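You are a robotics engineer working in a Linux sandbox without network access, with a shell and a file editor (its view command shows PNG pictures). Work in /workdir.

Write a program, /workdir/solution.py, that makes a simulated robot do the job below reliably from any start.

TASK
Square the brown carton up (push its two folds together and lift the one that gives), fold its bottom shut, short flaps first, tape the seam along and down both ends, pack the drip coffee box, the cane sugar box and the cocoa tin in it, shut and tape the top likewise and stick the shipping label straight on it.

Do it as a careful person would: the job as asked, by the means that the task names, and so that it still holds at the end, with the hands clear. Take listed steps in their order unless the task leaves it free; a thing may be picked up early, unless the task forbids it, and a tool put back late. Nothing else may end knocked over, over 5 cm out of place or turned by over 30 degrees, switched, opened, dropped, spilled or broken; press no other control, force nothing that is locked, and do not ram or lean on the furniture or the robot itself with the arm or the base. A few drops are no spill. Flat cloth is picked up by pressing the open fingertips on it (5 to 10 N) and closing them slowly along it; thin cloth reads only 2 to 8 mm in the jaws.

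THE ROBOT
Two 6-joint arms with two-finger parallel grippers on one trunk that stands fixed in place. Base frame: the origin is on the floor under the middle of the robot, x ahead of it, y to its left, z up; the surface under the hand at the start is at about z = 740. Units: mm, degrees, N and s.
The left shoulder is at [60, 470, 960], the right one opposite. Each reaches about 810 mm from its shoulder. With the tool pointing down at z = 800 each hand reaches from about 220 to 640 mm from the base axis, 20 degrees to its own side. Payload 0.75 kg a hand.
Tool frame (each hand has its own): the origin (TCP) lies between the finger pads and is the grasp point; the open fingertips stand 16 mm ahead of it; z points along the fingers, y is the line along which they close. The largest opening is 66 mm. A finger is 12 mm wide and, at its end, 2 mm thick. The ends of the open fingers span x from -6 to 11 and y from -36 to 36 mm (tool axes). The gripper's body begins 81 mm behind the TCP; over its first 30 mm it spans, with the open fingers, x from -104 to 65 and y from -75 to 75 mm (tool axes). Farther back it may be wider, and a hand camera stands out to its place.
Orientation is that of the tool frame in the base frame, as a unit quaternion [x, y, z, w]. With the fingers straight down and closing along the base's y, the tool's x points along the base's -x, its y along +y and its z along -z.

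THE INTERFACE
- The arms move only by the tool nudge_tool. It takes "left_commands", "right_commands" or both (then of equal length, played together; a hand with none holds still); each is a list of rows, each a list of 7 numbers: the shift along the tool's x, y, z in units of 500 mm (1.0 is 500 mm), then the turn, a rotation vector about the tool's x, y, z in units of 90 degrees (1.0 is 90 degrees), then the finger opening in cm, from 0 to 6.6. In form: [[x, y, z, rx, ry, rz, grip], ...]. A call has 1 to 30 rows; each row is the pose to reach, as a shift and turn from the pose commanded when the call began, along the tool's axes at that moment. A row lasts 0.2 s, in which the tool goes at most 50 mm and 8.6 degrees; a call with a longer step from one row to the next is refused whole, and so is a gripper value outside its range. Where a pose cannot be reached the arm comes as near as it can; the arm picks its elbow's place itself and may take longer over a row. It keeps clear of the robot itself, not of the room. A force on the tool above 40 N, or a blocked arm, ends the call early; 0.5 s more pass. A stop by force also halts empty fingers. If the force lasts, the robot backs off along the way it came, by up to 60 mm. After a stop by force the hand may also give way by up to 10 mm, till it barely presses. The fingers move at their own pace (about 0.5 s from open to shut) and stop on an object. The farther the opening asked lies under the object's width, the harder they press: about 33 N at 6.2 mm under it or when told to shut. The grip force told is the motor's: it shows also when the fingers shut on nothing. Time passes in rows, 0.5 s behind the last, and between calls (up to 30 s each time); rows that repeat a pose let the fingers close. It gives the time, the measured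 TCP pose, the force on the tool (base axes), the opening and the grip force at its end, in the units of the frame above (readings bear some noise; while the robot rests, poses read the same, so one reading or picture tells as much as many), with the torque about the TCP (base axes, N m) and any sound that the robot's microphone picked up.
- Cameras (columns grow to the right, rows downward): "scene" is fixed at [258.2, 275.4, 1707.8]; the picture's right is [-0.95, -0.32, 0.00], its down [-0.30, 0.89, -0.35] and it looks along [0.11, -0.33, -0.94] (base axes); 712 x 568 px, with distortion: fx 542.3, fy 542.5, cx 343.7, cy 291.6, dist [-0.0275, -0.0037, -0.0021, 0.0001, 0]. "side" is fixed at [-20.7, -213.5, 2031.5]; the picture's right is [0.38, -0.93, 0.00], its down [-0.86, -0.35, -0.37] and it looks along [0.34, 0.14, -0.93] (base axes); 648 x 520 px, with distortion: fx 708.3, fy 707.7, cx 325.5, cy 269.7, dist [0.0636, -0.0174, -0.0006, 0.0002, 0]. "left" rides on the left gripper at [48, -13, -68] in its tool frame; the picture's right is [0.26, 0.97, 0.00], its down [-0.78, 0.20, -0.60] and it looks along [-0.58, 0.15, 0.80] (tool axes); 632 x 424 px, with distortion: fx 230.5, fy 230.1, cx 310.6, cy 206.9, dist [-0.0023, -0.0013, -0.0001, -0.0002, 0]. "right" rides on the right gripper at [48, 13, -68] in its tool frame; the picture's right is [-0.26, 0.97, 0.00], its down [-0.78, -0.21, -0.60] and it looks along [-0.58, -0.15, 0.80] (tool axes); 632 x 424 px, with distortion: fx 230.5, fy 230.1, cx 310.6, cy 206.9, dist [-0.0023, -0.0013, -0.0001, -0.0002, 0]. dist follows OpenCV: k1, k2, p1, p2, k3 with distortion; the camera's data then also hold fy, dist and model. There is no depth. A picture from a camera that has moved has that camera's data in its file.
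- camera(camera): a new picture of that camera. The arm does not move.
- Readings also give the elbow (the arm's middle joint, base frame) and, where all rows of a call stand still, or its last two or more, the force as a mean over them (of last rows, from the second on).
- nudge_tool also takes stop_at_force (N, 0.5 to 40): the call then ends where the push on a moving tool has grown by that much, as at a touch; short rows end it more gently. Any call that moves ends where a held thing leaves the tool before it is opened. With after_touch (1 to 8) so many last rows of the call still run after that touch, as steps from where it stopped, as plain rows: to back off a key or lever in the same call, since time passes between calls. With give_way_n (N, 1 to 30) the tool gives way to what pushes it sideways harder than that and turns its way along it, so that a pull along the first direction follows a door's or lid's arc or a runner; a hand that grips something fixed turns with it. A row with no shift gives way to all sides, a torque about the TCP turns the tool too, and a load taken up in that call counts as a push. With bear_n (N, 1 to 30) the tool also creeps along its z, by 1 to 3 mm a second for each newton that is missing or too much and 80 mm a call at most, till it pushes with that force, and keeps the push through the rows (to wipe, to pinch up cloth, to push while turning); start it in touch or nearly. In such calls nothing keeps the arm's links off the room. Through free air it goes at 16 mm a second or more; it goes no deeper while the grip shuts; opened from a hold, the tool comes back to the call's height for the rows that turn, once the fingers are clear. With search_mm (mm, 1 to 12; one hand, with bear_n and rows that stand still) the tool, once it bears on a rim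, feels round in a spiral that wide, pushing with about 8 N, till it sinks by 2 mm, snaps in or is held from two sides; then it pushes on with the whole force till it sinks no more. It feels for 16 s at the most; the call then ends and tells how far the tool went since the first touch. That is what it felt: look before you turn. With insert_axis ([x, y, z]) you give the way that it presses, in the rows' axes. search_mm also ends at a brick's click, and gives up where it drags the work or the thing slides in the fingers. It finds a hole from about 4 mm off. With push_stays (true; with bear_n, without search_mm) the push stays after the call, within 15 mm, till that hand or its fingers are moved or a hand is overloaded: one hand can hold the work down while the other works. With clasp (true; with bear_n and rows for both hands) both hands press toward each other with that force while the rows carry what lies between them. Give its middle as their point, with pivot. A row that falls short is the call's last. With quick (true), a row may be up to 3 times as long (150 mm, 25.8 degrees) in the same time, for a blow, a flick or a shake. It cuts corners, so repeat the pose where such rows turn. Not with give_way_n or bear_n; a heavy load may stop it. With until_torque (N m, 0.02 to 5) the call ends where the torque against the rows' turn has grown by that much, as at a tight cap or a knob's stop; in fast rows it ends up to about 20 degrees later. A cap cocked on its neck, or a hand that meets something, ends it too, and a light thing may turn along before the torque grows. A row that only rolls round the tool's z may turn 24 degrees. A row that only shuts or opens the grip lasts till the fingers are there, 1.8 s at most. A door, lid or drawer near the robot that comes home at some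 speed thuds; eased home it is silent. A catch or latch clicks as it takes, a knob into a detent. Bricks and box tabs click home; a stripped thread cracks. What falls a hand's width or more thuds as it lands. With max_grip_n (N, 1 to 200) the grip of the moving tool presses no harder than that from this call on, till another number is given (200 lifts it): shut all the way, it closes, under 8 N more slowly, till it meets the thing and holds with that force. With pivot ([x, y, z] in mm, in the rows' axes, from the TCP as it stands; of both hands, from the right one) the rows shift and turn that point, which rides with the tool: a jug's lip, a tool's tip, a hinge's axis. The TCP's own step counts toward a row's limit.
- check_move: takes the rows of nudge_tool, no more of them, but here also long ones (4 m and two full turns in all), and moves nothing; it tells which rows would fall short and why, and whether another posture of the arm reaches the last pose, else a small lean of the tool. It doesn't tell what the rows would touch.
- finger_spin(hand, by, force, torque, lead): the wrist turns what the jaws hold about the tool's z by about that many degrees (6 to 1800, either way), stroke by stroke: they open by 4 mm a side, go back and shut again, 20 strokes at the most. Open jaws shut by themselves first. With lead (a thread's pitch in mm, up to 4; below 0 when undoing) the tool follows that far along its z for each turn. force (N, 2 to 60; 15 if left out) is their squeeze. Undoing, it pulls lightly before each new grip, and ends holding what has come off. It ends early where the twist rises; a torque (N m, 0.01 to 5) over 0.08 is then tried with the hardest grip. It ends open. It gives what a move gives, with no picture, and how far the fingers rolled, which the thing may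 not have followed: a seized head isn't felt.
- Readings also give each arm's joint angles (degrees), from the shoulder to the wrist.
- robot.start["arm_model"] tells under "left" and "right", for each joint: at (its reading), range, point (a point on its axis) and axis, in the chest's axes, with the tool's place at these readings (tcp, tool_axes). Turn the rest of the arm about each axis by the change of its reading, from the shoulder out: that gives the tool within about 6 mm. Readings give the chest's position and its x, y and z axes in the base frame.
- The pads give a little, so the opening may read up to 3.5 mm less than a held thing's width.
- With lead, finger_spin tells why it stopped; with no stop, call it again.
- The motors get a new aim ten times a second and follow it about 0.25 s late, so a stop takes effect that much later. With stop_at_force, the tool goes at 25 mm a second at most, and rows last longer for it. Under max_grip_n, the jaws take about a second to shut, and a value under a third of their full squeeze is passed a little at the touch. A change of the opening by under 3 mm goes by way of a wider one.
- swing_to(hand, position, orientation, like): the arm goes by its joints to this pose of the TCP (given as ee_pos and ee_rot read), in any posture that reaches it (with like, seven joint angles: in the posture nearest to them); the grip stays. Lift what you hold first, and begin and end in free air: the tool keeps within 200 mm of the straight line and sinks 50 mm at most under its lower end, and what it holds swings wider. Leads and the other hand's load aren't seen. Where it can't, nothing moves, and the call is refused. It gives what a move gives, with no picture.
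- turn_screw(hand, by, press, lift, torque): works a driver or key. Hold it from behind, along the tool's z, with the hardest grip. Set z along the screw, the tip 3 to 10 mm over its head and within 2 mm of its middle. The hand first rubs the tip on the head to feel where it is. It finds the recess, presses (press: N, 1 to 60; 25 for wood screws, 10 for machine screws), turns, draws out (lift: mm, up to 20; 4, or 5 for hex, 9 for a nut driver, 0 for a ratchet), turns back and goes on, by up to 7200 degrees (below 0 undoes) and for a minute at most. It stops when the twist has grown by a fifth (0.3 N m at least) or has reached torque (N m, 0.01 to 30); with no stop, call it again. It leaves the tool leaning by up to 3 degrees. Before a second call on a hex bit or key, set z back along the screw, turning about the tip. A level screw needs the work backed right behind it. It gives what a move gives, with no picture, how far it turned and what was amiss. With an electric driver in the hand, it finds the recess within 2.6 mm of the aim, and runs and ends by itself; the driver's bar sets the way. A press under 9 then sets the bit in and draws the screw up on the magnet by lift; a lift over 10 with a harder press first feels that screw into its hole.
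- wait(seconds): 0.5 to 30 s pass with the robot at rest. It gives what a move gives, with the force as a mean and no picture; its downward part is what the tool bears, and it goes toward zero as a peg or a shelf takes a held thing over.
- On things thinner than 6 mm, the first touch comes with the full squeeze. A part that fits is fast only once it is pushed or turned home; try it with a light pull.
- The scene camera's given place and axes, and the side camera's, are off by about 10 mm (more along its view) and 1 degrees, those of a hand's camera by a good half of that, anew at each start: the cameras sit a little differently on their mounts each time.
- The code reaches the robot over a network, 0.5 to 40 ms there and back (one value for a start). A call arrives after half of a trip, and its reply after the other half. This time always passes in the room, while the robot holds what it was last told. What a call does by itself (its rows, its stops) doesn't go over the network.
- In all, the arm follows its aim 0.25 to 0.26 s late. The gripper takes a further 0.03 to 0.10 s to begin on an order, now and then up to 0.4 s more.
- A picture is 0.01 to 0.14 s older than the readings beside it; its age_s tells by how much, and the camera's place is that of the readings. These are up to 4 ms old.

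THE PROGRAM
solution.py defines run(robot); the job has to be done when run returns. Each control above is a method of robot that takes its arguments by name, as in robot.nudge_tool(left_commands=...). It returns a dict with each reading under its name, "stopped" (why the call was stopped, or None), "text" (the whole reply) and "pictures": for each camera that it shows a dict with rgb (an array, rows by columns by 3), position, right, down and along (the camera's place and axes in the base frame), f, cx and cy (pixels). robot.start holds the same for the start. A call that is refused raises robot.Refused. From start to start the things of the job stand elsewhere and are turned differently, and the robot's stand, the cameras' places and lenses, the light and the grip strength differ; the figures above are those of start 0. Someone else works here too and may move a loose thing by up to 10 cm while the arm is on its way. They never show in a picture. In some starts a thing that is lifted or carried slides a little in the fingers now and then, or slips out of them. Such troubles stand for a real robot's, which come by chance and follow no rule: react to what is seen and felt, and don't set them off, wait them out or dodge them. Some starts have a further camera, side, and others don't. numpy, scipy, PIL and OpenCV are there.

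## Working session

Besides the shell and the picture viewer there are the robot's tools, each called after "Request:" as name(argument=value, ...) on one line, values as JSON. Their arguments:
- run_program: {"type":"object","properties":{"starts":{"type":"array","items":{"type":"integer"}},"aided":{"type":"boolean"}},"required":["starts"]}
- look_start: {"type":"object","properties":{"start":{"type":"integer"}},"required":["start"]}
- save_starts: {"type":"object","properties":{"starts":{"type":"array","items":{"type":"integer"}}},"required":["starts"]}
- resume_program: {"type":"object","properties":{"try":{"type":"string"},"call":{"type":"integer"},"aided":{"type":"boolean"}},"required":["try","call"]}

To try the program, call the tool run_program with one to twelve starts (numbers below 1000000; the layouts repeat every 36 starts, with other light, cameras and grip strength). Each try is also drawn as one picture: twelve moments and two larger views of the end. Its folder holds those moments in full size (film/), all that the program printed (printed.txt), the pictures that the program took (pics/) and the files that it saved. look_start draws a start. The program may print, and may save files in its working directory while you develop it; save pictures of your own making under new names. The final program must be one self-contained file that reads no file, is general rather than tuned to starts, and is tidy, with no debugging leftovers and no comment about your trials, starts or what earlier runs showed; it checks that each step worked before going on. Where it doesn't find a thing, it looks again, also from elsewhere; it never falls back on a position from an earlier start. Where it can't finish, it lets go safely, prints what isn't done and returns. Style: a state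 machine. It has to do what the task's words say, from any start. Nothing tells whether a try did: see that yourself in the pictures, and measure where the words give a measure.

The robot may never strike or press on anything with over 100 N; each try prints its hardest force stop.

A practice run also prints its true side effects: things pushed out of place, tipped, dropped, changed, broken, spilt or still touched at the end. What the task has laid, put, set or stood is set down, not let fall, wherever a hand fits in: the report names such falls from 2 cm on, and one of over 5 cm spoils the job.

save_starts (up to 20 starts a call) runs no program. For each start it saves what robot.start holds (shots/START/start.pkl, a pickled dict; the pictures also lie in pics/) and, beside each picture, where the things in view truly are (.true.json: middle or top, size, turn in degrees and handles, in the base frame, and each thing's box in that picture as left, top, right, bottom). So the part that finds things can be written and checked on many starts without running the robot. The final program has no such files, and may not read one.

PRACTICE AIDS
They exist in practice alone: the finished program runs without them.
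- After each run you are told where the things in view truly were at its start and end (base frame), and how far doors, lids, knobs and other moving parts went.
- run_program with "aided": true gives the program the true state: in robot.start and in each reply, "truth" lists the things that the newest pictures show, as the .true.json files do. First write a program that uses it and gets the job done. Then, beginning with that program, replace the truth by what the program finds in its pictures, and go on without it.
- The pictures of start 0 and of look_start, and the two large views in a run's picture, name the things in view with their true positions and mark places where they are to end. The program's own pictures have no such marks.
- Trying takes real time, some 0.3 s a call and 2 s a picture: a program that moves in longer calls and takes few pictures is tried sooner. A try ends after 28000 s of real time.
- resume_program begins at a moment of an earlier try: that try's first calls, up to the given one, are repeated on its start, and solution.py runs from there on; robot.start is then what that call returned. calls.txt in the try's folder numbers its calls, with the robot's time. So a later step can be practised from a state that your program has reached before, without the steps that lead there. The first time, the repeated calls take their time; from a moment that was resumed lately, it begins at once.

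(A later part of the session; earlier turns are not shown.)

Request:
run_program(starts=[20,21,23,26,27,30,31,32,34,36,38,39], aided=true)

```text
start 20: the program ran to its end; ended at 1015 s after 639 calls; force stops 0; side effects: none; picture: runs/070_start20/film.png
truly, at the start (base frame, mm): brown carton middle [501.0, -223.0, 742.0], turned -74.0 degrees; drip coffee box middle [345.0, -44.0, 761.0], turned -131.0 degrees; brown carton inside top [458.0, -235.0, 818.0], turned -74.0 degrees; cane sugar box middle [410.0, 250.0, 755.0], turned 124.0 degrees; cocoa tin middle [525.0, 32.0, 760.0], turned 34.0 degrees; shipping label middle [583.0, 190.0, 815.0], turned -118.0 degrees; brown carton left bottom flap middle [411.0, -217.0, 748.0], turned to 0.0 degrees (shut 90.0, open 0.0); label feeder middle [612.0, 175.0, 777.0], turned -118.0 degrees; brown carton front bottom flap middle [416.0, -247.0, 742.0], turned to 0.0 degrees (shut 90.0, open 0.0); brown carton left wall middle [493.0, -194.0, 748.0], turned to 2.0 degrees (shut 90.0, open 0.0); brown carton back bottom flap middle [456.0, -391.0, 751.0], turned to 0.0 degrees (shut 90.0, open 0.0); brown carton left top flap middle [575.0, -171.0, 748.0], turned to 0.0 degrees (shut 90.0, open 0.0); brown carton front top flap middle [587.0, -199.0, 742.0], turned to 0.0 degrees (shut 90.0, open 0.0); brown carton right bottom flap middle [468.0, -419.0, 744.0], turned to -0.0 degrees (shut 90.0, open 0.0); brown carton back wall middle [542.0, -367.0, 751.0], turned to 178.0 degrees (shut 90.0, open 0.0)
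truly, at the end (base frame, mm): brown carton middle [433.0, 34.0, 792.0], turned -49.0 degrees; drip coffee box middle [344.0, 13.0, 768.0], turned -49.0 degrees; cane sugar box middle [338.0, 17.0, 804.0], turned 132.0 degrees; cocoa tin middle [410.0, -54.0, 767.0], turned 69.0 degrees; shipping label middle [408.0, 15.0, 845.0], turned -138.0 degrees
truly, parts that move: brown carton left bottom flap turns from 90 (shut) to 0 (open) degrees: 0 at the start, 0 to 123.5 on the way, 89.7 at the end; brown carton front bottom flap turns from 90 (shut) to 0 (open) degrees: 0 at the start, 0 to 90.3 on the way, 90 at the end; brown carton left wall turns from 90 (shut) to 0 (open) degrees: 2 at the start, 2 to 135 on the way, 89.9 at the end; brown carton back bottom flap turns from 90 (shut) to 0 (open) degrees: 0 at the start, -1.5 to 90.3 on the way, 89.9 at the end; brown carton left top flap turns from 90 (shut) to 0 (open) degrees: 0 at the start, -53 to 104.3 on the way, 89.9 at the end; brown carton front top flap turns from 90 (shut) to 0 (open) degrees: 0 at the start, -54.2 to 90.3 on the way, 90.2 at the end; brown carton right bottom flap turns from 90 (shut) to 0 (open) degrees: -0 at the start, -0 to 105.1 on the way, 89.7 at the end; brown carton back wall turns from 90 (shut) to 0 (open) degrees: 178 at the start, 45 to 178 on the way, 90.1 at the end
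square: the carton has been moved

start 21: the program ran to its end; ended at 1012 s after 629 calls; force stops 0; side effects: none; picture: runs/070_start21/film.png
truly, at the start (base frame, mm): brown carton middle [391.0, -134.0, 742.0], turned -76.0 degrees; drip coffee box middle [390.0, 65.0, 761.0], turned -169.0 degrees; brown carton inside top [348.0, -145.0, 818.0], turned -76.0 degrees; cane sugar box middle [319.0, 227.0, 755.0], turned 66.0 degrees; cocoa tin middle [460.0, 199.0, 760.0], turned 177.0 degrees; shipping label middle [569.0, 246.0, 815.0], turned -103.0 degrees; brown carton left bottom flap middle [301.0, -126.0, 748.0], turned to 0.0 degrees (shut 90.0, open 0.0); brown carton left wall middle [384.0, -105.0, 748.0], turned to 2.0 degrees (shut 90.0, open 0.0); label feeder middle [601.0, 239.0, 777.0], turned -103.0 degrees; brown carton front bottom flap middle [305.0, -156.0, 742.0], turned to 0.0 degrees (shut 90.0, open 0.0); brown carton left top flap middle [466.0, -84.0, 748.0], turned to 0.0 degrees (shut 90.0, open 0.0); brown carton front top flap middle [477.0, -112.0, 742.0], turned to 0.0 degrees (shut 90.0, open 0.0); brown carton back bottom flap middle [343.0, -301.0, 751.0], turned to 0.0 degrees (shut 90.0, open 0.0); brown carton back wall middle [429.0, -279.0, 751.0], turned to 178.0 degrees (shut 90.0, open 0.0); brown carton right bottom flap middle [354.0, -330.0, 744.0], turned to -0.0 degrees (shut 90.0, open 0.0); brown carton right wall middle [436.0, -309.0, 744.0], turned to 2.0 degrees (shut 90.0, open 0.0)
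truly, at the end (base frame, mm): brown carton middle [439.0, 31.0, 792.0], turned -51.0 degrees; drip coffee box middle [349.0, 17.0, 768.0], turned 130.0 degrees; brown carton inside top [379.0, -17.0, 748.0], turned -51.0 degrees; cane sugar box middle [350.0, 18.0, 804.0], turned 130.0 degrees; cocoa tin middle [412.0, -59.0, 767.0], turned 137.0 degrees; shipping label middle [404.0, 8.0, 845.0], turned -141.0 degrees
truly, parts that move: brown carton left bottom flap turns from 90 (shut) to 0 (open) degrees: 0 at the start, 0 to 124.5 on the way, 89.7 at the end; brown carton left wall turns from 90 (shut) to 0 (open) degrees: 2 at the start, 2 to 135 on the way, 89.8 at the end; brown carton front bottom flap turns from 90 (shut) to 0 (open) degrees: 0 at the start, 0 to 90.3 on the way, 90 at the end; brown carton left top flap turns from 90 (shut) to 0 (open) degrees: 0 at the start, -52.9 to 104.3 on the way, 90 at the end; brown carton front top flap turns from 90 (shut) to 0 (open) degrees: 0 at the start, -50.3 to 90.3 on the way, 90.3 at the end; brown carton back bottom flap turns from 90 (shut) to 0 (open) degrees: 0 at the start, -1.5 to 90.3 on the way, 90 at the end; brown carton back wall turns from 90 (shut) to 0 (open) degrees: 178 at the start, 45 to 178 on the way, 90.2 at the end; brown carton right bottom flap turns from 90 (shut) to 0 (open) degrees: -0 at the start, -0 to 106.8 on the way, 89.7 at the end
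tape: stopped in row 15 (right hand): the held thing left the tool; the commanded pose is now the measured one

start 23: the program ran to its end; ended at 958 s after 611 calls; force stops 0; side effects: none; picture: runs/070_start23/film.png
truly, at the start (base frame, mm): brown carton middle [474.0, -93.0, 742.0], turned -88.0 degrees; drip coffee box middle [320.0, 110.0, 761.0], turned -61.0 degrees; brown carton inside top [429.0, -95.0, 818.0], turned -88.0 degrees; cane sugar box middle [426.0, 206.0, 755.0], turned 107.0 degrees; cocoa tin middle [571.0, 60.0, 760.0], turned -90.0 degrees; shipping label middle [596.0, 209.0, 815.0], turned -63.0 degrees; filter bell middle [433.0, 770.0, 822.0], turned -90.0 degrees; spent cartridge middle [433.0, 770.0, 817.0], turned -90.0 degrees; brown carton left bottom flap middle [388.0, -66.0, 748.0], turned to 0.0 degrees (shut 90.0, open 0.0); brown carton front bottom flap middle [385.0, -96.0, 742.0], turned to 0.0 degrees (shut 90.0, open 0.0); brown carton left wall middle [473.0, -63.0, 748.0], turned to 2.0 degrees (shut 90.0, open 0.0); brown carton back bottom flap middle [391.0, -246.0, 751.0], turned to 0.0 degrees (shut 90.0, open 0.0); brown carton back wall middle [480.0, -242.0, 751.0], turned to 178.0 degrees (shut 90.0, open 0.0); brown carton left top flap middle [557.0, -59.0, 748.0], turned to 0.0 degrees (shut 90.0, open 0.0); brown carton front top flap middle [563.0, -89.0, 742.0], turned to 0.0 degrees (shut 90.0, open 0.0); scrap tray middle [423.0, 555.0, 754.0], turned -90.0 degrees
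truly, at the end (base frame, mm): brown carton middle [431.0, 30.0, 792.0], turned -50.0 degrees; drip coffee box middle [342.0, 12.0, 768.0], turned -50.0 degrees; brown carton inside top [372.0, -19.0, 748.0], turned -50.0 degrees; cane sugar box middle [342.0, 11.0, 804.0], turned 130.0 degrees; cocoa tin middle [405.0, -59.0, 767.0], turned -148.0 degrees; shipping label middle [398.0, 11.0, 845.0], turned -139.0 degrees
truly, parts that move: brown carton left bottom flap turns from 90 (shut) to 0 (open) degrees: 0 at the start, 0 to 121.4 on the way, 89.7 at the end; brown carton front bottom flap turns from 90 (shut) to 0 (open) degrees: 0 at the start, 0 to 90.3 on the way, 90 at the end; brown carton left wall turns from 90 (shut) to 0 (open) degrees: 2 at the start, 2 to 135 on the way, 89.9 at the end; brown carton back bottom flap turns from 90 (shut) to 0 (open) degrees: 0 at the start, -1.4 to 90.3 on the way, 90 at the end; brown carton back wall turns from 90 (shut) to 0 (open) degrees: 178 at the start, 45 to 178 on the way, 90.1 at the end; brown carton left top flap turns from 90 (shut) to 0 (open) degrees: 0 at the start, -52.3 to 104.3 on the way, 90 at the end; brown carton front top flap turns from 90 (shut) to 0 (open) degrees: 0 at the start, -51.1 to 90.3 on the way, 90.3 at the end; brown carton back top flap turns from 90 (shut) to 0 (open) degrees: 0 at the start, -47.9 to 90.3 on the way, 89.6 at the end

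start 26: the program ran to its end; ended at 1087 s after 687 calls; force stops 0; side effects: none; picture: runs/070_start26/film.png
truly, at the start (base frame, mm): brown carton middle [396.0, -138.0, 742.0], turned -103.0 degrees; drip coffee box middle [306.0, 79.0, 761.0], turned -83.0 degrees; brown carton inside top [353.0, -128.0, 818.0], turned -103.0 degrees; cane sugar box middle [337.0, 245.0, 755.0], turned 47.0 degrees; cocoa tin middle [520.0, 18.0, 760.0], turned 157.0 degrees; shipping label middle [473.0, 199.0, 815.0], turned -87.0 degrees; brown carton left bottom flap middle [321.0, -89.0, 748.0], turned to 0.0 degrees (shut 90.0, open 0.0); brown carton front bottom flap middle [310.0, -118.0, 742.0], turned to 0.0 degrees (shut 90.0, open 0.0); brown carton left wall middle [403.0, -108.0, 748.0], turned to 2.0 degrees (shut 90.0, open 0.0); label feeder middle [506.0, 200.0, 777.0], turned -87.0 degrees; brown carton left top flap middle [486.0, -128.0, 748.0], turned to 0.0 degrees (shut 90.0, open 0.0); brown carton back bottom flap middle [276.0, -264.0, 751.0], turned to 0.0 degrees (shut 90.0, open 0.0); brown carton back wall middle [362.0, -284.0, 751.0], turned to 178.0 degrees (shut 90.0, open 0.0); brown carton front top flap middle [483.0, -158.0, 742.0], turned to 0.0 degrees (shut 90.0, open 0.0); brown carton right bottom flap middle [273.0, -294.0, 744.0], turned to -0.0 degrees (shut 90.0, open 0.0); brown carton back top flap middle [449.0, -304.0, 751.0], turned to 0.0 degrees (shut 90.0, open 0.0)
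truly, at the end (base frame, mm): brown carton middle [430.0, 36.0, 792.0], turned -50.0 degrees; drip coffee box middle [338.0, 19.0, 768.0], turned -48.0 degrees; brown carton inside top [372.0, -13.0, 748.0], turned -50.0 degrees; cane sugar box middle [338.0, 18.0, 804.0], turned -48.0 degrees; cocoa tin middle [406.0, -54.0, 767.0], turned 105.0 degrees; shipping label middle [400.0, 11.0, 845.0], turned -138.0 degrees
truly, parts that move: brown carton left bottom flap turns from 90 (shut) to 0 (open) degrees: 0 at the start, 0 to 124.1 on the way, 89.7 at the end; brown carton front bottom flap turns from 90 (shut) to 0 (open) degrees: 0 at the start, 0 to 90.3 on the way, 90 at the end; brown carton left wall turns from 90 (shut) to 0 (open) degrees: 2 at the start, 2 to 135 on the way, 89.9 at the end; brown carton left top flap turns from 90 (shut) to 0 (open) degrees: 0 at the start, -52.2 to 104.3 on the way, 90 at the end; brown carton back bottom flap turns from 90 (shut) to 0 (open) degrees: 0 at the start, -1.5 to 90.3 on the way, 90 at the end; brown carton back wall turns from 90 (shut) to 0 (open) degrees: 178 at the start, 45 to 178 on the way, 90.1 at the end; brown carton front top flap turns from 90 (shut) to 0 (open) degrees: 0 at the start, -51.3 to 90.3 on the way, 90.3 at the end; brown carton right bottom flap turns from 90 (shut) to 0 (open) degrees: -0 at the start, -0 to 101.7 on the way, 89.7 at the end
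clear_table: stopped in row 16 (left hand): the held thing left the tool; the commanded pose is now the measured one
stand_up: the carton has been moved

start 27: the program ran to its end; ended at 313 s after 213 calls; force stops 6, the hardest at 46 N; side effects: none; picture: runs/070_start27/film.png
truly, at the start (base frame, mm): brown carton middle [394.0, -151.0, 742.0], turned -73.0 degrees; drip coffee box middle [479.0, 223.0, 761.0], turned -63.0 degrees; brown carton inside top [351.0, -164.0, 818.0], turned -73.0 degrees; cane sugar box middle [335.0, 78.0, 755.0], turned -113.0 degrees; cocoa tin middle [438.0, 91.0, 760.0], turned 79.0 degrees; shipping label middle [551.0, 65.0, 815.0], turned -91.0 degrees; brown carton left bottom flap middle [304.0, -147.0, 748.0], turned to 0.0 degrees (shut 90.0, open 0.0); brown carton front bottom flap middle [309.0, -177.0, 742.0], turned to 0.0 degrees (shut 90.0, open 0.0); brown carton left wall middle [385.0, -122.0, 748.0], turned to 2.0 degrees (shut 90.0, open 0.0); brown carton back bottom flap middle [353.0, -320.0, 751.0], turned to 0.0 degrees (shut 90.0, open 0.0); brown carton left top flap middle [467.0, -98.0, 748.0], turned to 0.0 degrees (shut 90.0, open 0.0); brown carton back wall middle [438.0, -295.0, 751.0], turned to 178.0 degrees (shut 90.0, open 0.0); brown carton front top flap middle [479.0, -125.0, 742.0], turned to 0.0 degrees (shut 90.0, open 0.0); brown carton back top flap middle [523.0, -269.0, 751.0], turned to 0.0 degrees (shut 90.0, open 0.0); label feeder middle [584.0, 65.0, 777.0], turned -91.0 degrees
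truly, at the end (base frame, mm): brown carton middle [353.0, -46.0, 742.0], turned -75.0 degrees; drip coffee box middle [479.0, 223.0, 761.0], turned -63.0 degrees; brown carton inside top [310.0, -58.0, 818.0], turned -75.0 degrees; cane sugar box middle [341.0, 356.0, 755.0], turned -179.0 degrees; cocoa tin middle [467.0, 358.0, 760.0], turned 90.0 degrees; shipping label middle [551.0, 65.0, 815.0], turned -91.0 degrees
truly, parts that move: brown carton left bottom flap turns from 90 (shut) to 0 (open) degrees: 0 at the start, 0 to 0 on the way, 0 at the end; brown carton front bottom flap turns from 90 (shut) to 0 (open) degrees: 0 at the start, 0 to 0.2 on the way, 0.2 at the end; brown carton left wall turns from 90 (shut) to 0 (open) degrees: 2 at the start, 2 to 2 on the way, 2 at the end; brown carton back bottom flap turns from 90 (shut) to 0 (open) degrees: 0 at the start, 0 to 0 on the way, 0 at the end; brown carton left top flap turns from 90 (shut) to 0 (open) degrees: 0 at the start, 0 to 0 on the way, 0 at the end; brown carton back wall turns from 90 (shut) to 0 (open) degrees: 178 at the start, 178 to 178 on the way, 178 at the end; brown carton front top flap turns from 90 (shut) to 0 (open) degrees: 0 at the start, 0 to 0.1 on the way, 0.1 at the end; brown carton back top flap turns from 90 (shut) to 0 (open) degrees: 0 at the start, 0 to 0 on the way, 0 at the end
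square: stopped in row 6 (left hand): the force on the tool passed its limit at 43 N (the readings are from after the stop); the commanded pose is now the measured one
square: stopped in row 6 (left hand): the force on the tool passed its limit at 46 N (the readings are from after the stop); the commanded pose is now the measured one
square: stopped in row 1 (left hand): the force on the tool passed its limit at 42 N (the readings are from after the stop); the commanded pose is now the measured one
square: stopped in row 6 (left hand): the force on the tool passed its limit at 40 N (the readings are from after the stop); the commanded pose is now the measured one
square: stopped in row 6 (left hand): the force on the tool passed its limit at 40 N (the readings are from after the stop); the commanded pose is now the measured one
square: stopped in row 6 (left hand): the force on the tool passed its limit at 42 N (the readings are from after the stop); the commanded pose is now the measured one
Not done: squaring the carton, shutting the bottom, taping the bottom, packing the drip coffee box, packing the cane sugar box, packing the cocoa tin, shutting the top, taping the top, the label

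start 30: the program ran to its end; ended at 941 s after 606 calls; force stops 0; side effects: none; picture: runs/070_start30/film.png
truly, at the start (base frame, mm): brown carton middle [480.0, -151.0, 742.0], turned -63.0 degrees; drip coffee box middle [370.0, 121.0, 761.0], turned -117.0 degrees; brown carton inside top [440.0, -171.0, 818.0], turned -63.0 degrees; cane sugar box middle [538.0, 265.0, 755.0], turned -11.0 degrees; cocoa tin middle [501.0, 72.0, 760.0], turned -26.0 degrees; shipping label middle [630.0, 129.0, 815.0], turned -81.0 degrees; brown carton left bottom flap middle [391.0, -162.0, 748.0], turned to 0.0 degrees (shut 90.0, open 0.0); brown carton front bottom flap middle [401.0, -191.0, 742.0], turned to 0.0 degrees (shut 90.0, open 0.0); brown carton left wall middle [466.0, -124.0, 748.0], turned to 2.0 degrees (shut 90.0, open 0.0); brown carton left top flap middle [542.0, -85.0, 748.0], turned to 0.0 degrees (shut 90.0, open 0.0); label feeder middle [663.0, 134.0, 777.0], turned -81.0 degrees; brown carton back bottom flap middle [468.0, -324.0, 751.0], turned to 0.0 degrees (shut 90.0, open 0.0); brown carton front top flap middle [559.0, -111.0, 742.0], turned to 0.0 degrees (shut 90.0, open 0.0)
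truly, at the end (base frame, mm): brown carton middle [449.0, 28.0, 792.0], turned -52.0 degrees; drip coffee box middle [362.0, 14.0, 768.0], turned -51.0 degrees; brown carton inside top [389.0, -20.0, 748.0], turned -52.0 degrees; cane sugar box middle [360.0, 16.0, 804.0], turned -51.0 degrees; cocoa tin middle [422.0, -66.0, 767.0], turned -27.0 degrees; shipping label middle [416.0, 9.0, 845.0], turned -142.0 degrees
truly, parts that move: brown carton left bottom flap turns from 90 (shut) to 0 (open) degrees: 0 at the start, 0 to 123.2 on the way, 89.7 at the end; brown carton front bottom flap turns from 90 (shut) to 0 (open) degrees: 0 at the start, 0 to 90.3 on the way, 90 at the end; brown carton left wall turns from 90 (shut) to 0 (open) degrees: 2 at the start, 2 to 135 on the way, 89.7 at the end; brown carton left top flap turns from 90 (shut) to 0 (open) degrees: 0 at the start, -53 to 104.3 on the way, 89.9 at the end; brown carton back bottom flap turns from 90 (shut) to 0 (open) degrees: 0 at the start, -0.9 to 90.3 on the way, 89.9 at the end; brown carton front top flap turns from 90 (shut) to 0 (open) degrees: 0 at the start, -46.6 to 90.3 on the way, 90.3 at the end; brown carton right bottom flap turns from 90 (shut) to 0 (open) degrees: -0 at the start, -0 to 104.7 on the way, 89.7 at the end; brown carton back wall turns from 90 (shut) to 0 (open) degrees: 178 at the start, 45 to 178 on the way, 90.3 at the end

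start 31: the program ran to its end; ended at 1043 s after 656 calls; force stops 0; side effects: none; picture: runs/070_start31/film.png
truly, at the start (base frame, mm): brown carton middle [450.0, -78.0, 742.0], turned -109.0 degrees; drip coffee box middle [329.0, 159.0, 761.0], turned -39.0 degrees; brown carton inside top [408.0, -64.0, 818.0], turned -109.0 degrees; cane sugar box middle [558.0, 140.0, 755.0], turned -21.0 degrees; cocoa tin middle [362.0, 325.0, 760.0], turned -133.0 degrees; shipping label middle [549.0, 276.0, 815.0], turned -93.0 degrees; label feeder middle [582.0, 274.0, 777.0], turned -93.0 degrees; brown carton left bottom flap middle [379.0, -22.0, 748.0], turned to 0.0 degrees (shut 90.0, open 0.0); brown carton front bottom flap middle [366.0, -50.0, 742.0], turned to 0.0 degrees (shut 90.0, open 0.0); brown carton back bottom flap middle [318.0, -192.0, 751.0], turned to 0.0 degrees (shut 90.0, open 0.0); brown carton left wall middle [460.0, -50.0, 748.0], turned to 2.0 degrees (shut 90.0, open 0.0); brown carton right bottom flap middle [312.0, -222.0, 744.0], turned to -0.0 degrees (shut 90.0, open 0.0); brown carton back wall middle [402.0, -220.0, 751.0], turned to 178.0 degrees (shut 90.0, open 0.0); brown carton left top flap middle [540.0, -77.0, 748.0], turned to 0.0 degrees (shut 90.0, open 0.0); brown carton front top flap middle [534.0, -106.0, 742.0], turned to 0.0 degrees (shut 90.0, open 0.0); scrap tray middle [423.0, 605.0, 754.0], turned -90.0 degrees
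truly, at the end (base frame, mm): brown carton middle [431.0, 30.0, 792.0], turned -50.0 degrees; drip coffee box middle [344.0, 9.0, 768.0], turned -50.0 degrees; brown carton inside top [373.0, -19.0, 748.0], turned -50.0 degrees; cane sugar box middle [341.0, 16.0, 804.0], turned -50.0 degrees; cocoa tin middle [405.0, -58.0, 767.0], turned -143.0 degrees; shipping label middle [400.0, 4.0, 845.0], turned -140.0 degrees
truly, parts that move: brown carton left bottom flap turns from 90 (shut) to 0 (open) degrees: 0 at the start, 0 to 124.7 on the way, 89.7 at the end; brown carton front bottom flap turns from 90 (shut) to 0 (open) degrees: 0 at the start, 0 to 90.3 on the way, 90 at the end; brown carton back bottom flap turns from 90 (shut) to 0 (open) degrees: 0 at the start, -1.5 to 90.3 on the way, 89.9 at the end; brown carton left wall turns from 90 (shut) to 0 (open) degrees: 2 at the start, 2 to 135 on the way, 89.8 at the end; brown carton right bottom flap turns from 90 (shut) to 0 (open) degrees: -0 at the start, -0 to 101 on the way, 89.7 at the end; brown carton back wall turns from 90 (shut) to 0 (open) degrees: 178 at the start, 45 to 178 on the way, 90.2 at the end; brown carton left top flap turns from 90 (shut) to 0 (open) degrees: 0 at the start, -52.5 to 104.3 on the way, 90 at the end; brown carton front top flap turns from 90 (shut) to 0 (open) degrees: 0 at the start, -50.5 to 90.3 on the way, 90.3 at the end
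pack: the cocoa tin is not in the fingers

start 32: the program ran to its end; ended at 1142 s after 740 calls; force stops 0; side effects: none; picture: runs/070_start32/film.png
truly, at the start (base frame, mm): drip coffee box middle [345.0, 38.0, 761.0], turned 99.0 degrees; brown carton inside top [427.0, -140.0, 818.0], turned -87.0 degrees; cane sugar box middle [342.0, 154.0, 755.0], turned -18.0 degrees; cocoa tin middle [511.0, 39.0, 760.0], turned -71.0 degrees; shipping label middle [562.0, 153.0, 815.0], turned -80.0 degrees; brown carton back wall middle [479.0, -288.0, 751.0], turned to 178.0 degrees (shut 90.0, open 0.0); brown carton right wall middle [480.0, -318.0, 744.0], turned to 2.0 degrees (shut 90.0, open 0.0); brown carton back bottom flap middle [390.0, -292.0, 751.0], turned to 0.0 degrees (shut 90.0, open 0.0); brown carton right bottom flap middle [395.0, -322.0, 744.0], turned to -0.0 degrees (shut 90.0, open 0.0); brown carton back top flap middle [568.0, -284.0, 751.0], turned to 0.0 degrees (shut 90.0, open 0.0); brown carton right top flap middle [565.0, -314.0, 744.0], turned to -0.0 degrees (shut 90.0, open 0.0); brown carton front bottom flap middle [383.0, -142.0, 742.0], turned to 0.0 degrees (shut 90.0, open 0.0); brown carton left wall middle [470.0, -108.0, 748.0], turned to 2.0 degrees (shut 90.0, open 0.0); brown carton front top flap middle [560.0, -134.0, 742.0], turned to 0.0 degrees (shut 90.0, open 0.0); brown carton left bottom flap middle [385.0, -112.0, 748.0], turned to 0.0 degrees (shut 90.0, open 0.0); brown carton left top flap middle [555.0, -104.0, 748.0], turned to 0.0 degrees (shut 90.0, open 0.0)
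truly, at the end (base frame, mm): brown carton middle [433.0, 31.0, 792.0], turned -51.0 degrees; drip coffee box middle [346.0, 16.0, 768.0], turned 129.0 degrees; brown carton inside top [373.0, -17.0, 748.0], turned -51.0 degrees; cane sugar box middle [343.0, 17.0, 804.0], turned -50.0 degrees; cocoa tin middle [405.0, -59.0, 767.0], turned -85.0 degrees; shipping label middle [402.0, 12.0, 845.0], turned -140.0 degrees
truly, parts that move: brown carton back wall turns from 90 (shut) to 0 (open) degrees: 178 at the start, 45 to 178 on the way, 90.2 at the end; brown carton right wall turns from 90 (shut) to 0 (open) degrees: 2 at the start, 2 to 135 on the way, 89.8 at the end; brown carton back bottom flap turns from 90 (shut) to 0 (open) degrees: 0 at the start, -1.5 to 90.3 on the way, 90 at the end; brown carton right bottom flap turns from 90 (shut) to 0 (open) degrees: -0 at the start, -0 to 106.4 on the way, 89.7 at the end; brown carton back top flap turns from 90 (shut) to 0 (open) degrees: 0 at the start, -47.5 to 90.3 on the way, 89.8 at the end; brown carton right top flap turns from 90 (shut) to 0 (open) degrees: -0 at the start, -56.5 to 113.9 on the way, 90 at the end; brown carton front bottom flap turns from 90 (shut) to 0 (open) degrees: 0 at the start, 0 to 90.3 on the way, 90 at the end; brown carton left wall turns from 90 (shut) to 0 (open) degrees: 2 at the start, 2 to 135 on the way, 89.8 at the end
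square: a fingertip slipped off a fold
square: a fingertip slipped off a fold
tape: stopped in row 15 (right hand): the held thing left the tool; the commanded pose is now the measured one
check_gun: the right arm has no room for this
check_gun: the right arm has no room for this
check_gun: the right arm has no room for this
check_gun: the right arm has no room for this
Not done: putting the tape gun back

start 34: the program ran to its end; ended at 1133 s after 747 calls; force stops 0; side effects: none; picture: runs/070_start34/film.png
truly, at the start (base frame, mm): brown carton middle [450.0, -182.0, 742.0], turned -81.0 degrees; drip coffee box middle [331.0, 40.0, 761.0], turned 148.0 degrees; brown carton inside top [406.0, -189.0, 818.0], turned -81.0 degrees; cane sugar box middle [355.0, 294.0, 755.0], turned -35.0 degrees; cocoa tin middle [340.0, 163.0, 760.0], turned -36.0 degrees; shipping label middle [557.0, 110.0, 815.0], turned -117.0 degrees; brown carton left bottom flap middle [362.0, -166.0, 748.0], turned to 0.0 degrees (shut 90.0, open 0.0); brown carton front bottom flap middle [363.0, -196.0, 742.0], turned to 0.0 degrees (shut 90.0, open 0.0); brown carton left wall middle [445.0, -152.0, 748.0], turned to 2.0 degrees (shut 90.0, open 0.0); brown carton left top flap middle [529.0, -138.0, 748.0], turned to 0.0 degrees (shut 90.0, open 0.0); brown carton back bottom flap middle [387.0, -344.0, 751.0], turned to 0.0 degrees (shut 90.0, open 0.0); brown carton front top flap middle [538.0, -167.0, 742.0], turned to 0.0 degrees (shut 90.0, open 0.0); brown carton back wall middle [475.0, -330.0, 751.0], turned to 178.0 degrees (shut 90.0, open 0.0); brown carton back top flap middle [562.0, -315.0, 751.0], turned to 0.0 degrees (shut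 90.0, open 0.0); label feeder middle [587.0, 95.0, 777.0], turned -117.0 degrees; red tape gun middle [515.0, -508.0, 769.0], turned 18.0 degrees
truly, at the end (base frame, mm): brown carton middle [439.0, 29.0, 792.0], turned -49.0 degrees; drip coffee box middle [350.0, 11.0, 768.0], turned 131.0 degrees; brown carton inside top [381.0, -21.0, 748.0], turned -49.0 degrees; cane sugar box middle [351.0, 12.0, 804.0], turned -50.0 degrees; cocoa tin middle [414.0, -59.0, 767.0], turned -24.0 degrees; shipping label middle [411.0, 8.0, 845.0], turned -139.0 degrees
truly, parts that move: brown carton left bottom flap turns from 90 (shut) to 0 (open) degrees: 0 at the start, 0 to 124.9 on the way, 89.7 at the end; brown carton front bottom flap turns from 90 (shut) to 0 (open) degrees: 0 at the start, 0 to 90.3 on the way, 90 at the end; brown carton left wall turns from 90 (shut) to 0 (open) degrees: 2 at the start, 2 to 135 on the way, 89.8 at the end; brown carton left top flap turns from 90 (shut) to 0 (open) degrees: 0 at the start, -51.9 to 104.3 on the way, 89.9 at the end; brown carton back bottom flap turns from 90 (shut) to 0 (open) degrees: 0 at the start, 0 to 90.3 on the way, 90 at the end; brown carton front top flap turns from 90 (shut) to 0 (open) degrees: 0 at the start, -52.1 to 90.3 on the way, 90.2 at the end; brown carton back wall turns from 90 (shut) to 0 (open) degrees: 178 at the start, 45 to 178 on the way, 90.2 at the end; brown carton back top flap turns from 90 (shut) to 0 (open) degrees: 0 at the start, -47.3 to 90.3 on the way, 89.7 at the end
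tape: the roller did not find the carton

start 36: the program ran to its end; ended at 944 s after 604 calls; force stops 0; side effects: none; picture: runs/070_start36/film.png
truly, at the start (base frame, mm): brown carton middle [402.0, -126.0, 742.0], turned -89.0 degrees; drip coffee box middle [382.0, 290.0, 761.0], turned -33.0 degrees; brown carton inside top [357.0, -126.0, 818.0], turned -89.0 degrees; cane sugar box middle [322.0, 65.0, 755.0], turned 114.0 degrees; cocoa tin middle [432.0, 86.0, 760.0], turned 63.0 degrees; shipping label middle [509.0, 271.0, 815.0], turned -101.0 degrees; brown carton left bottom flap middle [316.0, -97.0, 748.0], turned to 0.0 degrees (shut 90.0, open 0.0); brown carton front bottom flap middle [313.0, -127.0, 742.0], turned to 0.0 degrees (shut 90.0, open 0.0); brown carton left wall middle [401.0, -95.0, 748.0], turned to 2.0 degrees (shut 90.0, open 0.0); brown carton back bottom flap middle [316.0, -277.0, 751.0], turned to 0.0 degrees (shut 90.0, open 0.0); brown carton left top flap middle [486.0, -94.0, 748.0], turned to 0.0 degrees (shut 90.0, open 0.0); brown carton back wall middle [404.0, -275.0, 751.0], turned to 178.0 degrees (shut 90.0, open 0.0); brown carton front top flap middle [490.0, -124.0, 742.0], turned to 0.0 degrees (shut 90.0, open 0.0); label feeder middle [541.0, 265.0, 777.0], turned -101.0 degrees; brown carton back top flap middle [493.0, -274.0, 751.0], turned to 0.0 degrees (shut 90.0, open 0.0)
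truly, at the end (base frame, mm): brown carton middle [435.0, 26.0, 792.0], turned -54.0 degrees; drip coffee box middle [348.0, 15.0, 768.0], turned -52.0 degrees; brown carton inside top [373.0, -19.0, 748.0], turned -54.0 degrees; cane sugar box middle [346.0, 14.0, 804.0], turned 128.0 degrees; cocoa tin middle [403.0, -61.0, 767.0], turned 68.0 degrees; shipping label middle [400.0, 6.0, 845.0], turned -143.0 degrees
truly, parts that move: brown carton left bottom flap turns from 90 (shut) to 0 (open) degrees: 0 at the start, 0 to 125.3 on the way, 89.7 at the end; brown carton front bottom flap turns from 90 (shut) to 0 (open) degrees: 0 at the start, 0 to 90.3 on the way, 90 at the end; brown carton left wall turns from 90 (shut) to 0 (open) degrees: 2 at the start, 2 to 135 on the way, 88 at the end; brown carton back bottom flap turns from 90 (shut) to 0 (open) degrees: 0 at the start, -1.4 to 90.3 on the way, 90 at the end; brown carton left top flap turns from 90 (shut) to 0 (open) degrees: 0 at the start, -52.9 to 104.3 on the way, 89.9 at the end; brown carton back wall turns from 90 (shut) to 0 (open) degrees: 178 at the start, 45 to 178 on the way, 92 at the end; brown carton front top flap turns from 90 (shut) to 0 (open) degrees: 0 at the start, -47.9 to 90.3 on the way, 90.3 at the end; brown carton back top flap turns from 90 (shut) to 0 (open) degrees: 0 at the start, -45.5 to 90.3 on the way, 89.6 at the end

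start 38: the program ran to its end; ended at 1162 s after 756 calls; force stops 0; side effects: none; picture: runs/070_start38/film.png
truly, at the start (base frame, mm): brown carton middle [352.0, -162.0, 742.0], turned -93.0 degrees; drip coffee box middle [336.0, 79.0, 761.0], turned -176.0 degrees; brown carton inside top [308.0, -160.0, 818.0], turned -93.0 degrees; cane sugar box middle [337.0, 180.0, 755.0], turned -135.0 degrees; cocoa tin middle [437.0, 17.0, 760.0], turned 91.0 degrees; shipping label middle [542.0, 52.0, 815.0], turned -88.0 degrees; brown carton left wall middle [354.0, -132.0, 748.0], turned to 2.0 degrees (shut 90.0, open 0.0); brown carton left top flap middle [438.0, -136.0, 748.0], turned to 0.0 degrees (shut 90.0, open 0.0); brown carton front top flap middle [441.0, -166.0, 742.0], turned to 0.0 degrees (shut 90.0, open 0.0); brown carton back wall middle [345.0, -312.0, 751.0], turned to 178.0 degrees (shut 90.0, open 0.0); brown carton back top flap middle [434.0, -316.0, 751.0], turned to 0.0 degrees (shut 90.0, open 0.0); brown carton left bottom flap middle [269.0, -128.0, 748.0], turned to 0.0 degrees (shut 90.0, open 0.0); brown carton front bottom flap middle [263.0, -158.0, 742.0], turned to 0.0 degrees (shut 90.0, open 0.0); brown carton back bottom flap middle [257.0, -308.0, 751.0], turned to 0.0 degrees (shut 90.0, open 0.0); label feeder middle [575.0, 53.0, 777.0], turned -88.0 degrees; leaflet middle [717.0, -243.0, 873.0], turned -95.0 degrees
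truly, at the end (base frame, mm): brown carton middle [444.0, 24.0, 792.0], turned -50.0 degrees; drip coffee box middle [355.0, 9.0, 768.0], turned 132.0 degrees; brown carton inside top [385.0, -25.0, 748.0], turned -50.0 degrees; cane sugar box middle [354.0, 12.0, 804.0], turned -49.0 degrees; cocoa tin middle [418.0, -63.0, 767.0], turned 44.0 degrees; shipping label middle [414.0, 4.0, 845.0], turned -137.0 degrees
truly, parts that move: brown carton left wall turns from 90 (shut) to 0 (open) degrees: 2 at the start, 2 to 135 on the way, 89.9 at the end; brown carton left top flap turns from 90 (shut) to 0 (open) degrees: 0 at the start, -53.3 to 104.3 on the way, 90 at the end; brown carton front top flap turns from 90 (shut) to 0 (open) degrees: 0 at the start, -50.8 to 90.3 on the way, 90.3 at the end; brown carton back wall turns from 90 (shut) to 0 (open) degrees: 178 at the start, 45 to 178 on the way, 90.1 at the end; brown carton back top flap turns from 90 (shut) to 0 (open) degrees: 0 at the start, -46.7 to 90.3 on the way, 89.4 at the end; brown carton left bottom flap turns from 90 (shut) to 0 (open) degrees: 0 at the start, 0 to 125.3 on the way, 89.7 at the end; brown carton front bottom flap turns from 90 (shut) to 0 (open) degrees: 0 at the start, 0 to 90.3 on the way, 89.9 at the end; brown carton back bottom flap turns from 90 (shut) to 0 (open) degrees: 0 at the start, -1.5 to 90.3 on the way, 89.9 at the end

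start 39: the program ran to its end; ended at 955 s after 605 calls; force stops 0; side effects: none; picture: runs/070_start39/film.png
truly, at the start (base frame, mm): brown carton middle [441.0, -59.0, 742.0], turned -90.0 degrees; drip coffee box middle [526.0, 113.0, 761.0], turned -25.0 degrees; brown carton inside top [397.0, -58.0, 818.0], turned -90.0 degrees; cane sugar box middle [487.0, 302.0, 755.0], turned 103.0 degrees; cocoa tin middle [353.0, 168.0, 760.0], turned -48.0 degrees; shipping label middle [609.0, 292.0, 815.0], turned -106.0 degrees; label feeder middle [640.0, 282.0, 777.0], turned -106.0 degrees; brown carton left bottom flap middle [357.0, -28.0, 748.0], turned to 0.0 degrees (shut 90.0, open 0.0); brown carton front bottom flap middle [353.0, -58.0, 742.0], turned to 0.0 degrees (shut 90.0, open 0.0); brown carton back bottom flap middle [352.0, -208.0, 751.0], turned to 0.0 degrees (shut 90.0, open 0.0); brown carton left wall middle [441.0, -28.0, 748.0], turned to 2.0 degrees (shut 90.0, open 0.0); brown carton right bottom flap middle [356.0, -238.0, 744.0], turned to -0.0 degrees (shut 90.0, open 0.0); brown carton back wall middle [441.0, -208.0, 751.0], turned to 178.0 degrees (shut 90.0, open 0.0); brown carton right wall middle [441.0, -239.0, 744.0], turned to 2.0 degrees (shut 90.0, open 0.0); scrap tray middle [473.0, 605.0, 754.0], turned -90.0 degrees; brown carton left top flap middle [526.0, -29.0, 748.0], turned to 0.0 degrees (shut 90.0, open 0.0)
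truly, at the end (base frame, mm): brown carton middle [435.0, 28.0, 792.0], turned -51.0 degrees; drip coffee box middle [348.0, 12.0, 768.0], turned -51.0 degrees; brown carton inside top [376.0, -20.0, 748.0], turned -51.0 degrees; cane sugar box middle [344.0, 14.0, 804.0], turned -51.0 degrees; cocoa tin middle [410.0, -61.0, 767.0], turned -41.0 degrees; shipping label middle [403.0, 5.0, 845.0], turned -141.0 degrees
truly, parts that move: brown carton left bottom flap turns from 90 (shut) to 0 (open) degrees: 0 at the start, 0 to 121.7 on the way, 89.7 at the end; brown carton front bottom flap turns from 90 (shut) to 0 (open) degrees: 0 at the start, 0 to 90.3 on the way, 90 at the end; brown carton back bottom flap turns from 90 (shut) to 0 (open) degrees: 0 at the start, -1.4 to 90.3 on the way, 90 at the end; brown carton left wall turns from 90 (shut) to 0 (open) degrees: 2 at the start, 2 to 135 on the way, 89.9 at the end; brown carton right bottom flap turns from 90 (shut) to 0 (open) degrees: -0 at the start, -0 to 123.7 on the way, 89.7 at the end; brown carton back wall turns from 90 (shut) to 0 (open) degrees: 178 at the start, 45 to 178 on the way, 90.1 at the end; brown carton right wall turns from 90 (shut) to 0 (open) degrees: 2 at the start, 2 to 135 on the way, 89.9 at the end; brown carton left top flap turns from 90 (shut) to 0 (open) degrees: 0 at the start, -52.1 to 104.3 on the way, 90 at the end
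```

```bash
cd /workdir; cat tools/s.sh; tools/s.sh 070 | cut -c1-170
```

```text
# tools/s.sh RUNNO : short summary of a batch
for d in /workdir/runs/$1_start*; do echo "== ${d##*/} $(grep '^#' $d/out.txt | tail -1)"; grep -E '^(!!|  = tape|  MOVED|  STOP|  SOUND|  REFUSED|  SHORT|  = in carton.*False|Trace|[A-Za-z]*Error)' $d/out.txt | sed -E 's/\[ +/[/g; s/ +/ /g' | cut -c1-${W:-110} | head -${N:-14}; done
== 070_start20 # 639 end t=1014 real=1856
!! square: the carton has been moved
 = tape 35 37 39 59 52 52 52 50 51 51 50 49 35 33 30
 = tape 16 18 20 59 50 51 51 51 50 49 49 50 29 26 23
== 070_start21 # 629 end t=1012 real=1799
 = tape 19 17 19 12 52 52 52 51 51 52 50 48 41 36 30
 STOP 514 in row 15 (right hand): the held thing left the tool; the commanded pose is now the measured
!! tape: stopped in row 15 (right hand): the held thing left the tool; the commanded pose is now the measured 
 = tape 16 16 19 58 50 51 52 51 50 49 49 49 26 26 21
== 070_start23 # 611 end t=958 real=1724
 = tape 31 31 32 15 51 50 50 50 51 51 52 48 43 38 39
 = tape 15 16 19 58 50 50 50 50 50 50 49 49 30 26 23
== 070_start26 # 687 end t=1087 real=1956
 MOVED 83 drip coffee box [301. 78. 761.] -> [369. 188. 761.]
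 STOP 83 in row 16 (left hand): the held thing left the tool; the commanded pose is now the measured 
!! clear_table: stopped in row 16 (left hand): the held thing left the tool; the commanded pose is now the mea
!! stand_up: the carton has been moved
 = tape 37 39 42 46 52 52 52 52 51 51 51 51 37 35 33
 = tape 15 16 19 56 51 51 52 51 51 50 50 51 26 26 24
== 070_start27 # 213 end t=313 real=516
 STOP 98 in row 6 (left hand): the force on the tool passed its limit at 43 N (the readings are from 
!! square: stopped in row 6 (left hand): the force on the tool passed its limit at 43 N (the readings are from
 STOP 120 in row 6 (left hand): the force on the tool passed its limit at 46 N (the readings are from 
!! square: stopped in row 6 (left hand): the force on the tool passed its limit at 46 N (the readings are from
 STOP 143 in row 1 (left hand): the force on the tool passed its limit at 42 N (the readings are from 
!! square: stopped in row 1 (left hand): the force on the tool passed its limit at 42 N (the readings are from
 STOP 165 in row 6 (left hand): the force on the tool passed its limit at 40 N (the readings are from 
!! square: stopped in row 6 (left hand): the force on the tool passed its limit at 40 N (the readings are from
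 STOP 187 in row 6 (left hand): the force on the tool passed its limit at 40 N (the readings are from 
!! square: stopped in row 6 (left hand): the force on the tool passed its limit at 40 N (the readings are from
 STOP 209 in row 6 (left hand): the force on the tool passed its limit at 42 N (the readings are from 
!! square: stopped in row 6 (left hand): the force on the tool passed its limit at 42 N (the readings are from
!! Not done: squaring the carton, shutting the bottom, taping the bottom, packing the drip coffee box, packing
== 070_start30 # 606 end t=941 real=1728
 = tape 35 35 39 60 51 51 52 51 52 51 52 49 62 49 47
 = tape 16 17 22 56 50 51 52 51 51 50 49 50 44 40 35
 MOVED 554 shipping label [568. 118. 920.] -> [408. 15. 914.]
== 070_start31 # 656 end t=1043 real=1852
 = tape 29 26 28 53 54 53 52 53 54 53 52 49 42 35 31
 MOVED 390 cocoa tin [362. 325. 760.] -> [316. 287. 760.]
!! pack: the cocoa tin is not in the fingers
 = in carton cocoa tin False [-265. 142. 760.] yaw -79
 = tape 15 16 20 61 53 54 54 53 54 51 51 49 27 24 20
== 070_start32 # 740 end t=1142 real=1986
!! square: a fingertip slipped off a fold
!! square: a fingertip slipped off a fold
 = tape 52 51 49 30 51 51 51 50 51 52 51 50 41 39 38
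 STOP 617 in row 15 (right hand): the held thing left the tool; the commanded pose is now the measured
!! tape: stopped in row 15 (right hand): the held thing left the tool; the commanded pose is now the measured 
!! check_gun: the right arm has no room for this
!! check_gun: the right arm has no room for this
!! check_gun: the right arm has no room for this
!! check_gun: the right arm has no room for this
 = tape 22 26 30 58 50 50 51 51 50 49 47 49 27 24 21
!! Not done: putting the tape gun back
== 070_start34 # 747 end t=1133 real=2079
 MOVED 86 drip coffee box [334. 42. 761.] -> [380. 60. 761.]
!! tape: the roller did not find the carton
 = tape 43 41 43 61 57 57 55 52 51 52 52 51 2 2 2
 = tape 26 25 27 38 51 50 50 50 50 51 50 49 38 29 26
 REFUSED 427 it found no way there; nothing moved
 = tape 14 15 16 55 50 51 52 51 50 51 49 52 28 26 23
 MOVED 690 shipping label [530. 124. 852.] -> [504. 137. 913.]
== 070_start36 # 604 end t=944 real=1724
 = tape 25 26 33 8 52 53 53 52 51 52 52 49 49 35 31
 = tape 17 20 20 58 52 52 52 53 51 51 49 50 36 34 34
== 070_start38 # 756 end t=1162 real=2191
 = tape 11 11 14 50 50 50 51 49 50 49 50 49 31 27 24
 = tape 29 28 29 57 56 55 53 50 50 50 50 55 39 22 3
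 = tape 17 16 17 56 50 50 51 49 48 49 49 49 26 26 28
== 070_start39 # 605 end t=955 real=1733
 = tape 28 27 26 52 54 54 54 54 53 53 52 50 68 56 53
 = tape 12 14 17 62 53 55 55 54 54 53 50 50 55 56 47
```

```bash
cd /workdir; cat /tmp/dry.txt | grep -v "clear_table\|^[0-9]* flat\|^ *$" | cut -c1-150 | head -30; W=130 tools/o.sh 070_start27 84 100; sed -n 1,75p src/f_folding.py
```

```text
   shut2:ltrunk=-4 stick_label2:hands=-11
   stand_up:ltrunk=-1 shut2:ltrunk=-4 stick_label2:hands=-4
   shut2:ltrunk=-4 stick_label2:hands=-11
   shut2:ltrunk=-4 stick_label2:hands=-11
   shut2:ltrunk=-4 stick_label2:hands=-3
   stand_up:ltrunk=-1 shut2:ltrunk=-3 stick_label2:hands=-6
   shut2:ltrunk=-4 stick_label2:hands=-3
   shut2:ltrunk=-4 stick_label2:hands=-3
   shut2:ltrunk=-4 stick_label2:hands=-7
   stand_up:ltrunk=-1 shut2:ltrunk=-4 stick_label2:hands=-4
   shut2:ltrunk=-4 stick_label2:hands=-7
   shut2:ltrunk=-4 stick_label2:hands=-4
   shut2:ltrunk=-4 stick_label2:hands=-11
   shut2:ltrunk=-4 stick_label2:hands=-7
   square:l-feeder=-1 square:r-gun=-16 stand_up:ltrunk=-1 turn_over:ltrunk=-4 shut2:lroom=-3 shut2:ltrunk=-10 stick_label2:hands=-4
   shut2:ltrunk=-4 stick_label2:hands=-11
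   shut2:ltrunk=-4 stick_label2:hands=-11
   shut2:ltrunk=-4 stick_label2:hands=-11
   shut2:ltrunk=-4 stick_label2:hands=-11
   shut2:ltrunk=-4 stick_label2:hands=-11
   calibrate:swing-hands=-6 shut2:ltrunk=-4 stick_label2:hands=-6
   shut2:ltrunk=-4 stick_label2:hands=-4
   shut2:ltrunk=-4 stick_label2:hands=-3
   shut2:ltrunk=-4 stick_label2:hands=-3
   shut2:ltrunk=-4 stick_label2:hands=-3
   shut2:ltrunk=-4 stick_label2:hands=-11
   shut2:ltrunk=-4 stick_label2:hands=-5
   shut2:ltrunk=-4 stick_label2:hands=-4
   shut2:ltrunk=-4 stick_label2:hands=-3
   shut2:ltrunk=-4 stick_label2:hands=-3
 m87 r [408 -223 761] e[0 -2 -1] F[0 0 1] g66 
 m88 r [354 -113 763] e[-1 2 1] F[1 1 -3] g66 
 m89 r [353 -113 841] e[-2 2 1] F[-1 0 -2] g66 
 find [92] card q 0.99 [364. -116.4 -75.2] 0.1s
 = flat [364. -116.4 -75.2] err [-7.6 2.4 0.1]
# 92 square t=135 real=247
 enter 92 left room 14 option [0] [54 22 106 14 33 -32]
 enter 93 right room 14 option [0] [8 21 111 38 58 -120]
 find [96] card q 0.71 [397.6 -121.3 -74.9] 0.4s
 m97 l [312 72 752] e[-3 1 0] F[0 -1 3] g0 r [415 -312 752] e[0 -2 0] F[-4 0 2] g0 
 STOP 98 in row 6 (left hand): the force on the tool passed its limit at 43 N (the readings are from 
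 m98 l [311 70 747] e[0 0 0] F[0 -2 0] g0 r [417 -311 741] e[0 0 1] F[1 -2 4] g0 
!! square: stopped in row 6 (left hand): the force on the tool passed its limit at 43 N (the readings are from after the stop); th
 m99 l [311 82 858] e[3 3 -2] F[0 0 -3] g0 r [420 -325 852] e[1 -2 1] F[0 0 -2] g0 
# ------------------------------------------------------------------------------- handling the carton

def drag_flat(hands, start, end):
    """Drag the flat carton over the table under the right hand's fingertips."""
    arm, twist, down = hands.right, wrap(end.heading - start.heading, 180), -10 * Z
    places = [start.origin, end.origin]
    if norm(end.origin - start.origin) < 4 * abs(twist):
        places.insert(1, (start.origin + end.origin) / 2 + start.v * np.sign(400 - start.origin[0] or 1) * 35)
    drags = [3 * unit(b - a) for a, b in itertools.pairwise(places)]

    def path(pitch):
        def on(k, height, push=NONE):
            heading = heading_of((start.origin + end.origin) / 2 - arm.shoulder) + twist * (k / len(drags) - 0.5)
            return arm.pose(places[k] + (TABLE + 10 + height) * Z, pitch, heading, 0, OPEN, push, LOWER_EDGE)

        last = len(drags)
        dragging = [on(k + j, 0, drag + down) for k, drag in enumerate(drags) for j in (0, 1)]
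        return [on(0, 90), on(0, 12), on(0, 0, down), *dragging, on(last, 0, down), on(last, 12), on(last, 90)]

    arm.tip = LOWER_EDGE
    poses = hands.enter(arm, [path(pitch) for pitch in (80, 65, 50, 38, 28)])
    for leg, step in ((poses[:2], 20), (poses[2:-1], 9), (poses[-1:], 20)):
        hands.move(right=leg, step=step)


def spring_open(hands, flat, arrived):
    """Push the flat carton's two folds together and lift the right one. Returns the crease that stays on the table."""
    left, right = hands.arms
    u = flat.u

    def at_folds(left_u, left_z, right_u, right_z, push=0):
        return (left.pose(flat.at(left_u, 0, left_z), 68, flat.heading, 0, 0, push * (u - Z / 5), LOWER_EDGE),
                right.pose(flat.at(right_u, 0, right_z), 58, flat.heading + 180, 0, 0, -push * u, LOWER_EDGE))

    left.tip = right.tip = LOWER_EDGE
    for arm, over, down in zip(hands.arms, at_folds(-194, 830, 200, 830), at_folds(-194, 752, 200, 752)):
        hands.enter(arm, [[over, down]])
    arrived()
    hands.move(*at_folds(-194, 752, 200, 752))
    hands.move(*at_folds(-194, TABLE - 6, 200, TABLE - 6), step=3)
    low, high = hands.tip(left)[2] - 3, hands.tip(right)[2] + 3
    hands.move(*at_folds(-194, low, 200, high))
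    hands.move(*at_folds(-186, low, 180, high), step=6)
    near, far = ((hands.tip(arm) - flat.origin) @ u for arm in hands.arms)
    hands.move(*at_folds(near, low, far, high, 21))
    hands.move(*at_folds(near, low, far - 4, high + 24, 21), step=4)
    if (hands.tip(right) - hands.tip(left)) @ u < 335:
        raise Setback("a fingertip slipped off a fold")
    return flat.at(34, 0, low + 5.5)


def bend_over(hands, crease, heading, start):
    """With a fingertip at each fold, open the carton far past square, so that it springs back to square."""
    left, right = hands.arms
    u, most = toward(heading), 135

    def squeeze(angle, lift, left_pitch, right_pitch, push):
        (ca, sa), (cb, sb) = cos_sin(lift), cos_sin(angle - lift)
        a, b = crease + 210 * (sa * Z - ca * u), crease + 150 * (sb * Z + cb * u)
        along, outside = unit(b - a), 1 + min(angle, 90) / 30
        return (left.pose(a - outside * along, left_pitch, heading, 0, 0, push * along, UPPER_EDGE),
                right.pose(b + outside * along, right_pitch, heading + 180, 0, 0, -push * along, UPPER_EDGE))

    left.tip = right.tip = UPPER_EDGE
    there = [squeeze(t, ramp(t, (50, 0), (most, 40)), ramp(t, (15, 68), (60, 45), (most, 15)), ramp(t, (30, 58), (most, 30)),
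                     ramp(t, (10, 17), (25, 12), (45, 10), (90, 5), (most, 4))) for t in np.arange(start + 4, most + 1, 4)]
    back = [squeeze(t, ramp(t, (94, 0), (most, 40)), ramp(t, (100, 42), (most, 15)), 30, ramp(t, (90, 0), (most, 4)))
            for t in range(most - 4, 89, -4)]
    if start > 20:
        for arm, pose, side in zip(hands.arms, there[0], (-u, u)):
            outside = pose.pushing(NONE).shifted(20 * side + 4 * Z)
            hands.enter(arm, [[outside.shifted(90 * Z), outside]])
        hands.move(*(arm.goal.shifted(-90 * Z) for arm in hands.arms))
        hands.move(*there[0], step=6)
    for first in range(0, len(there), 5):
```

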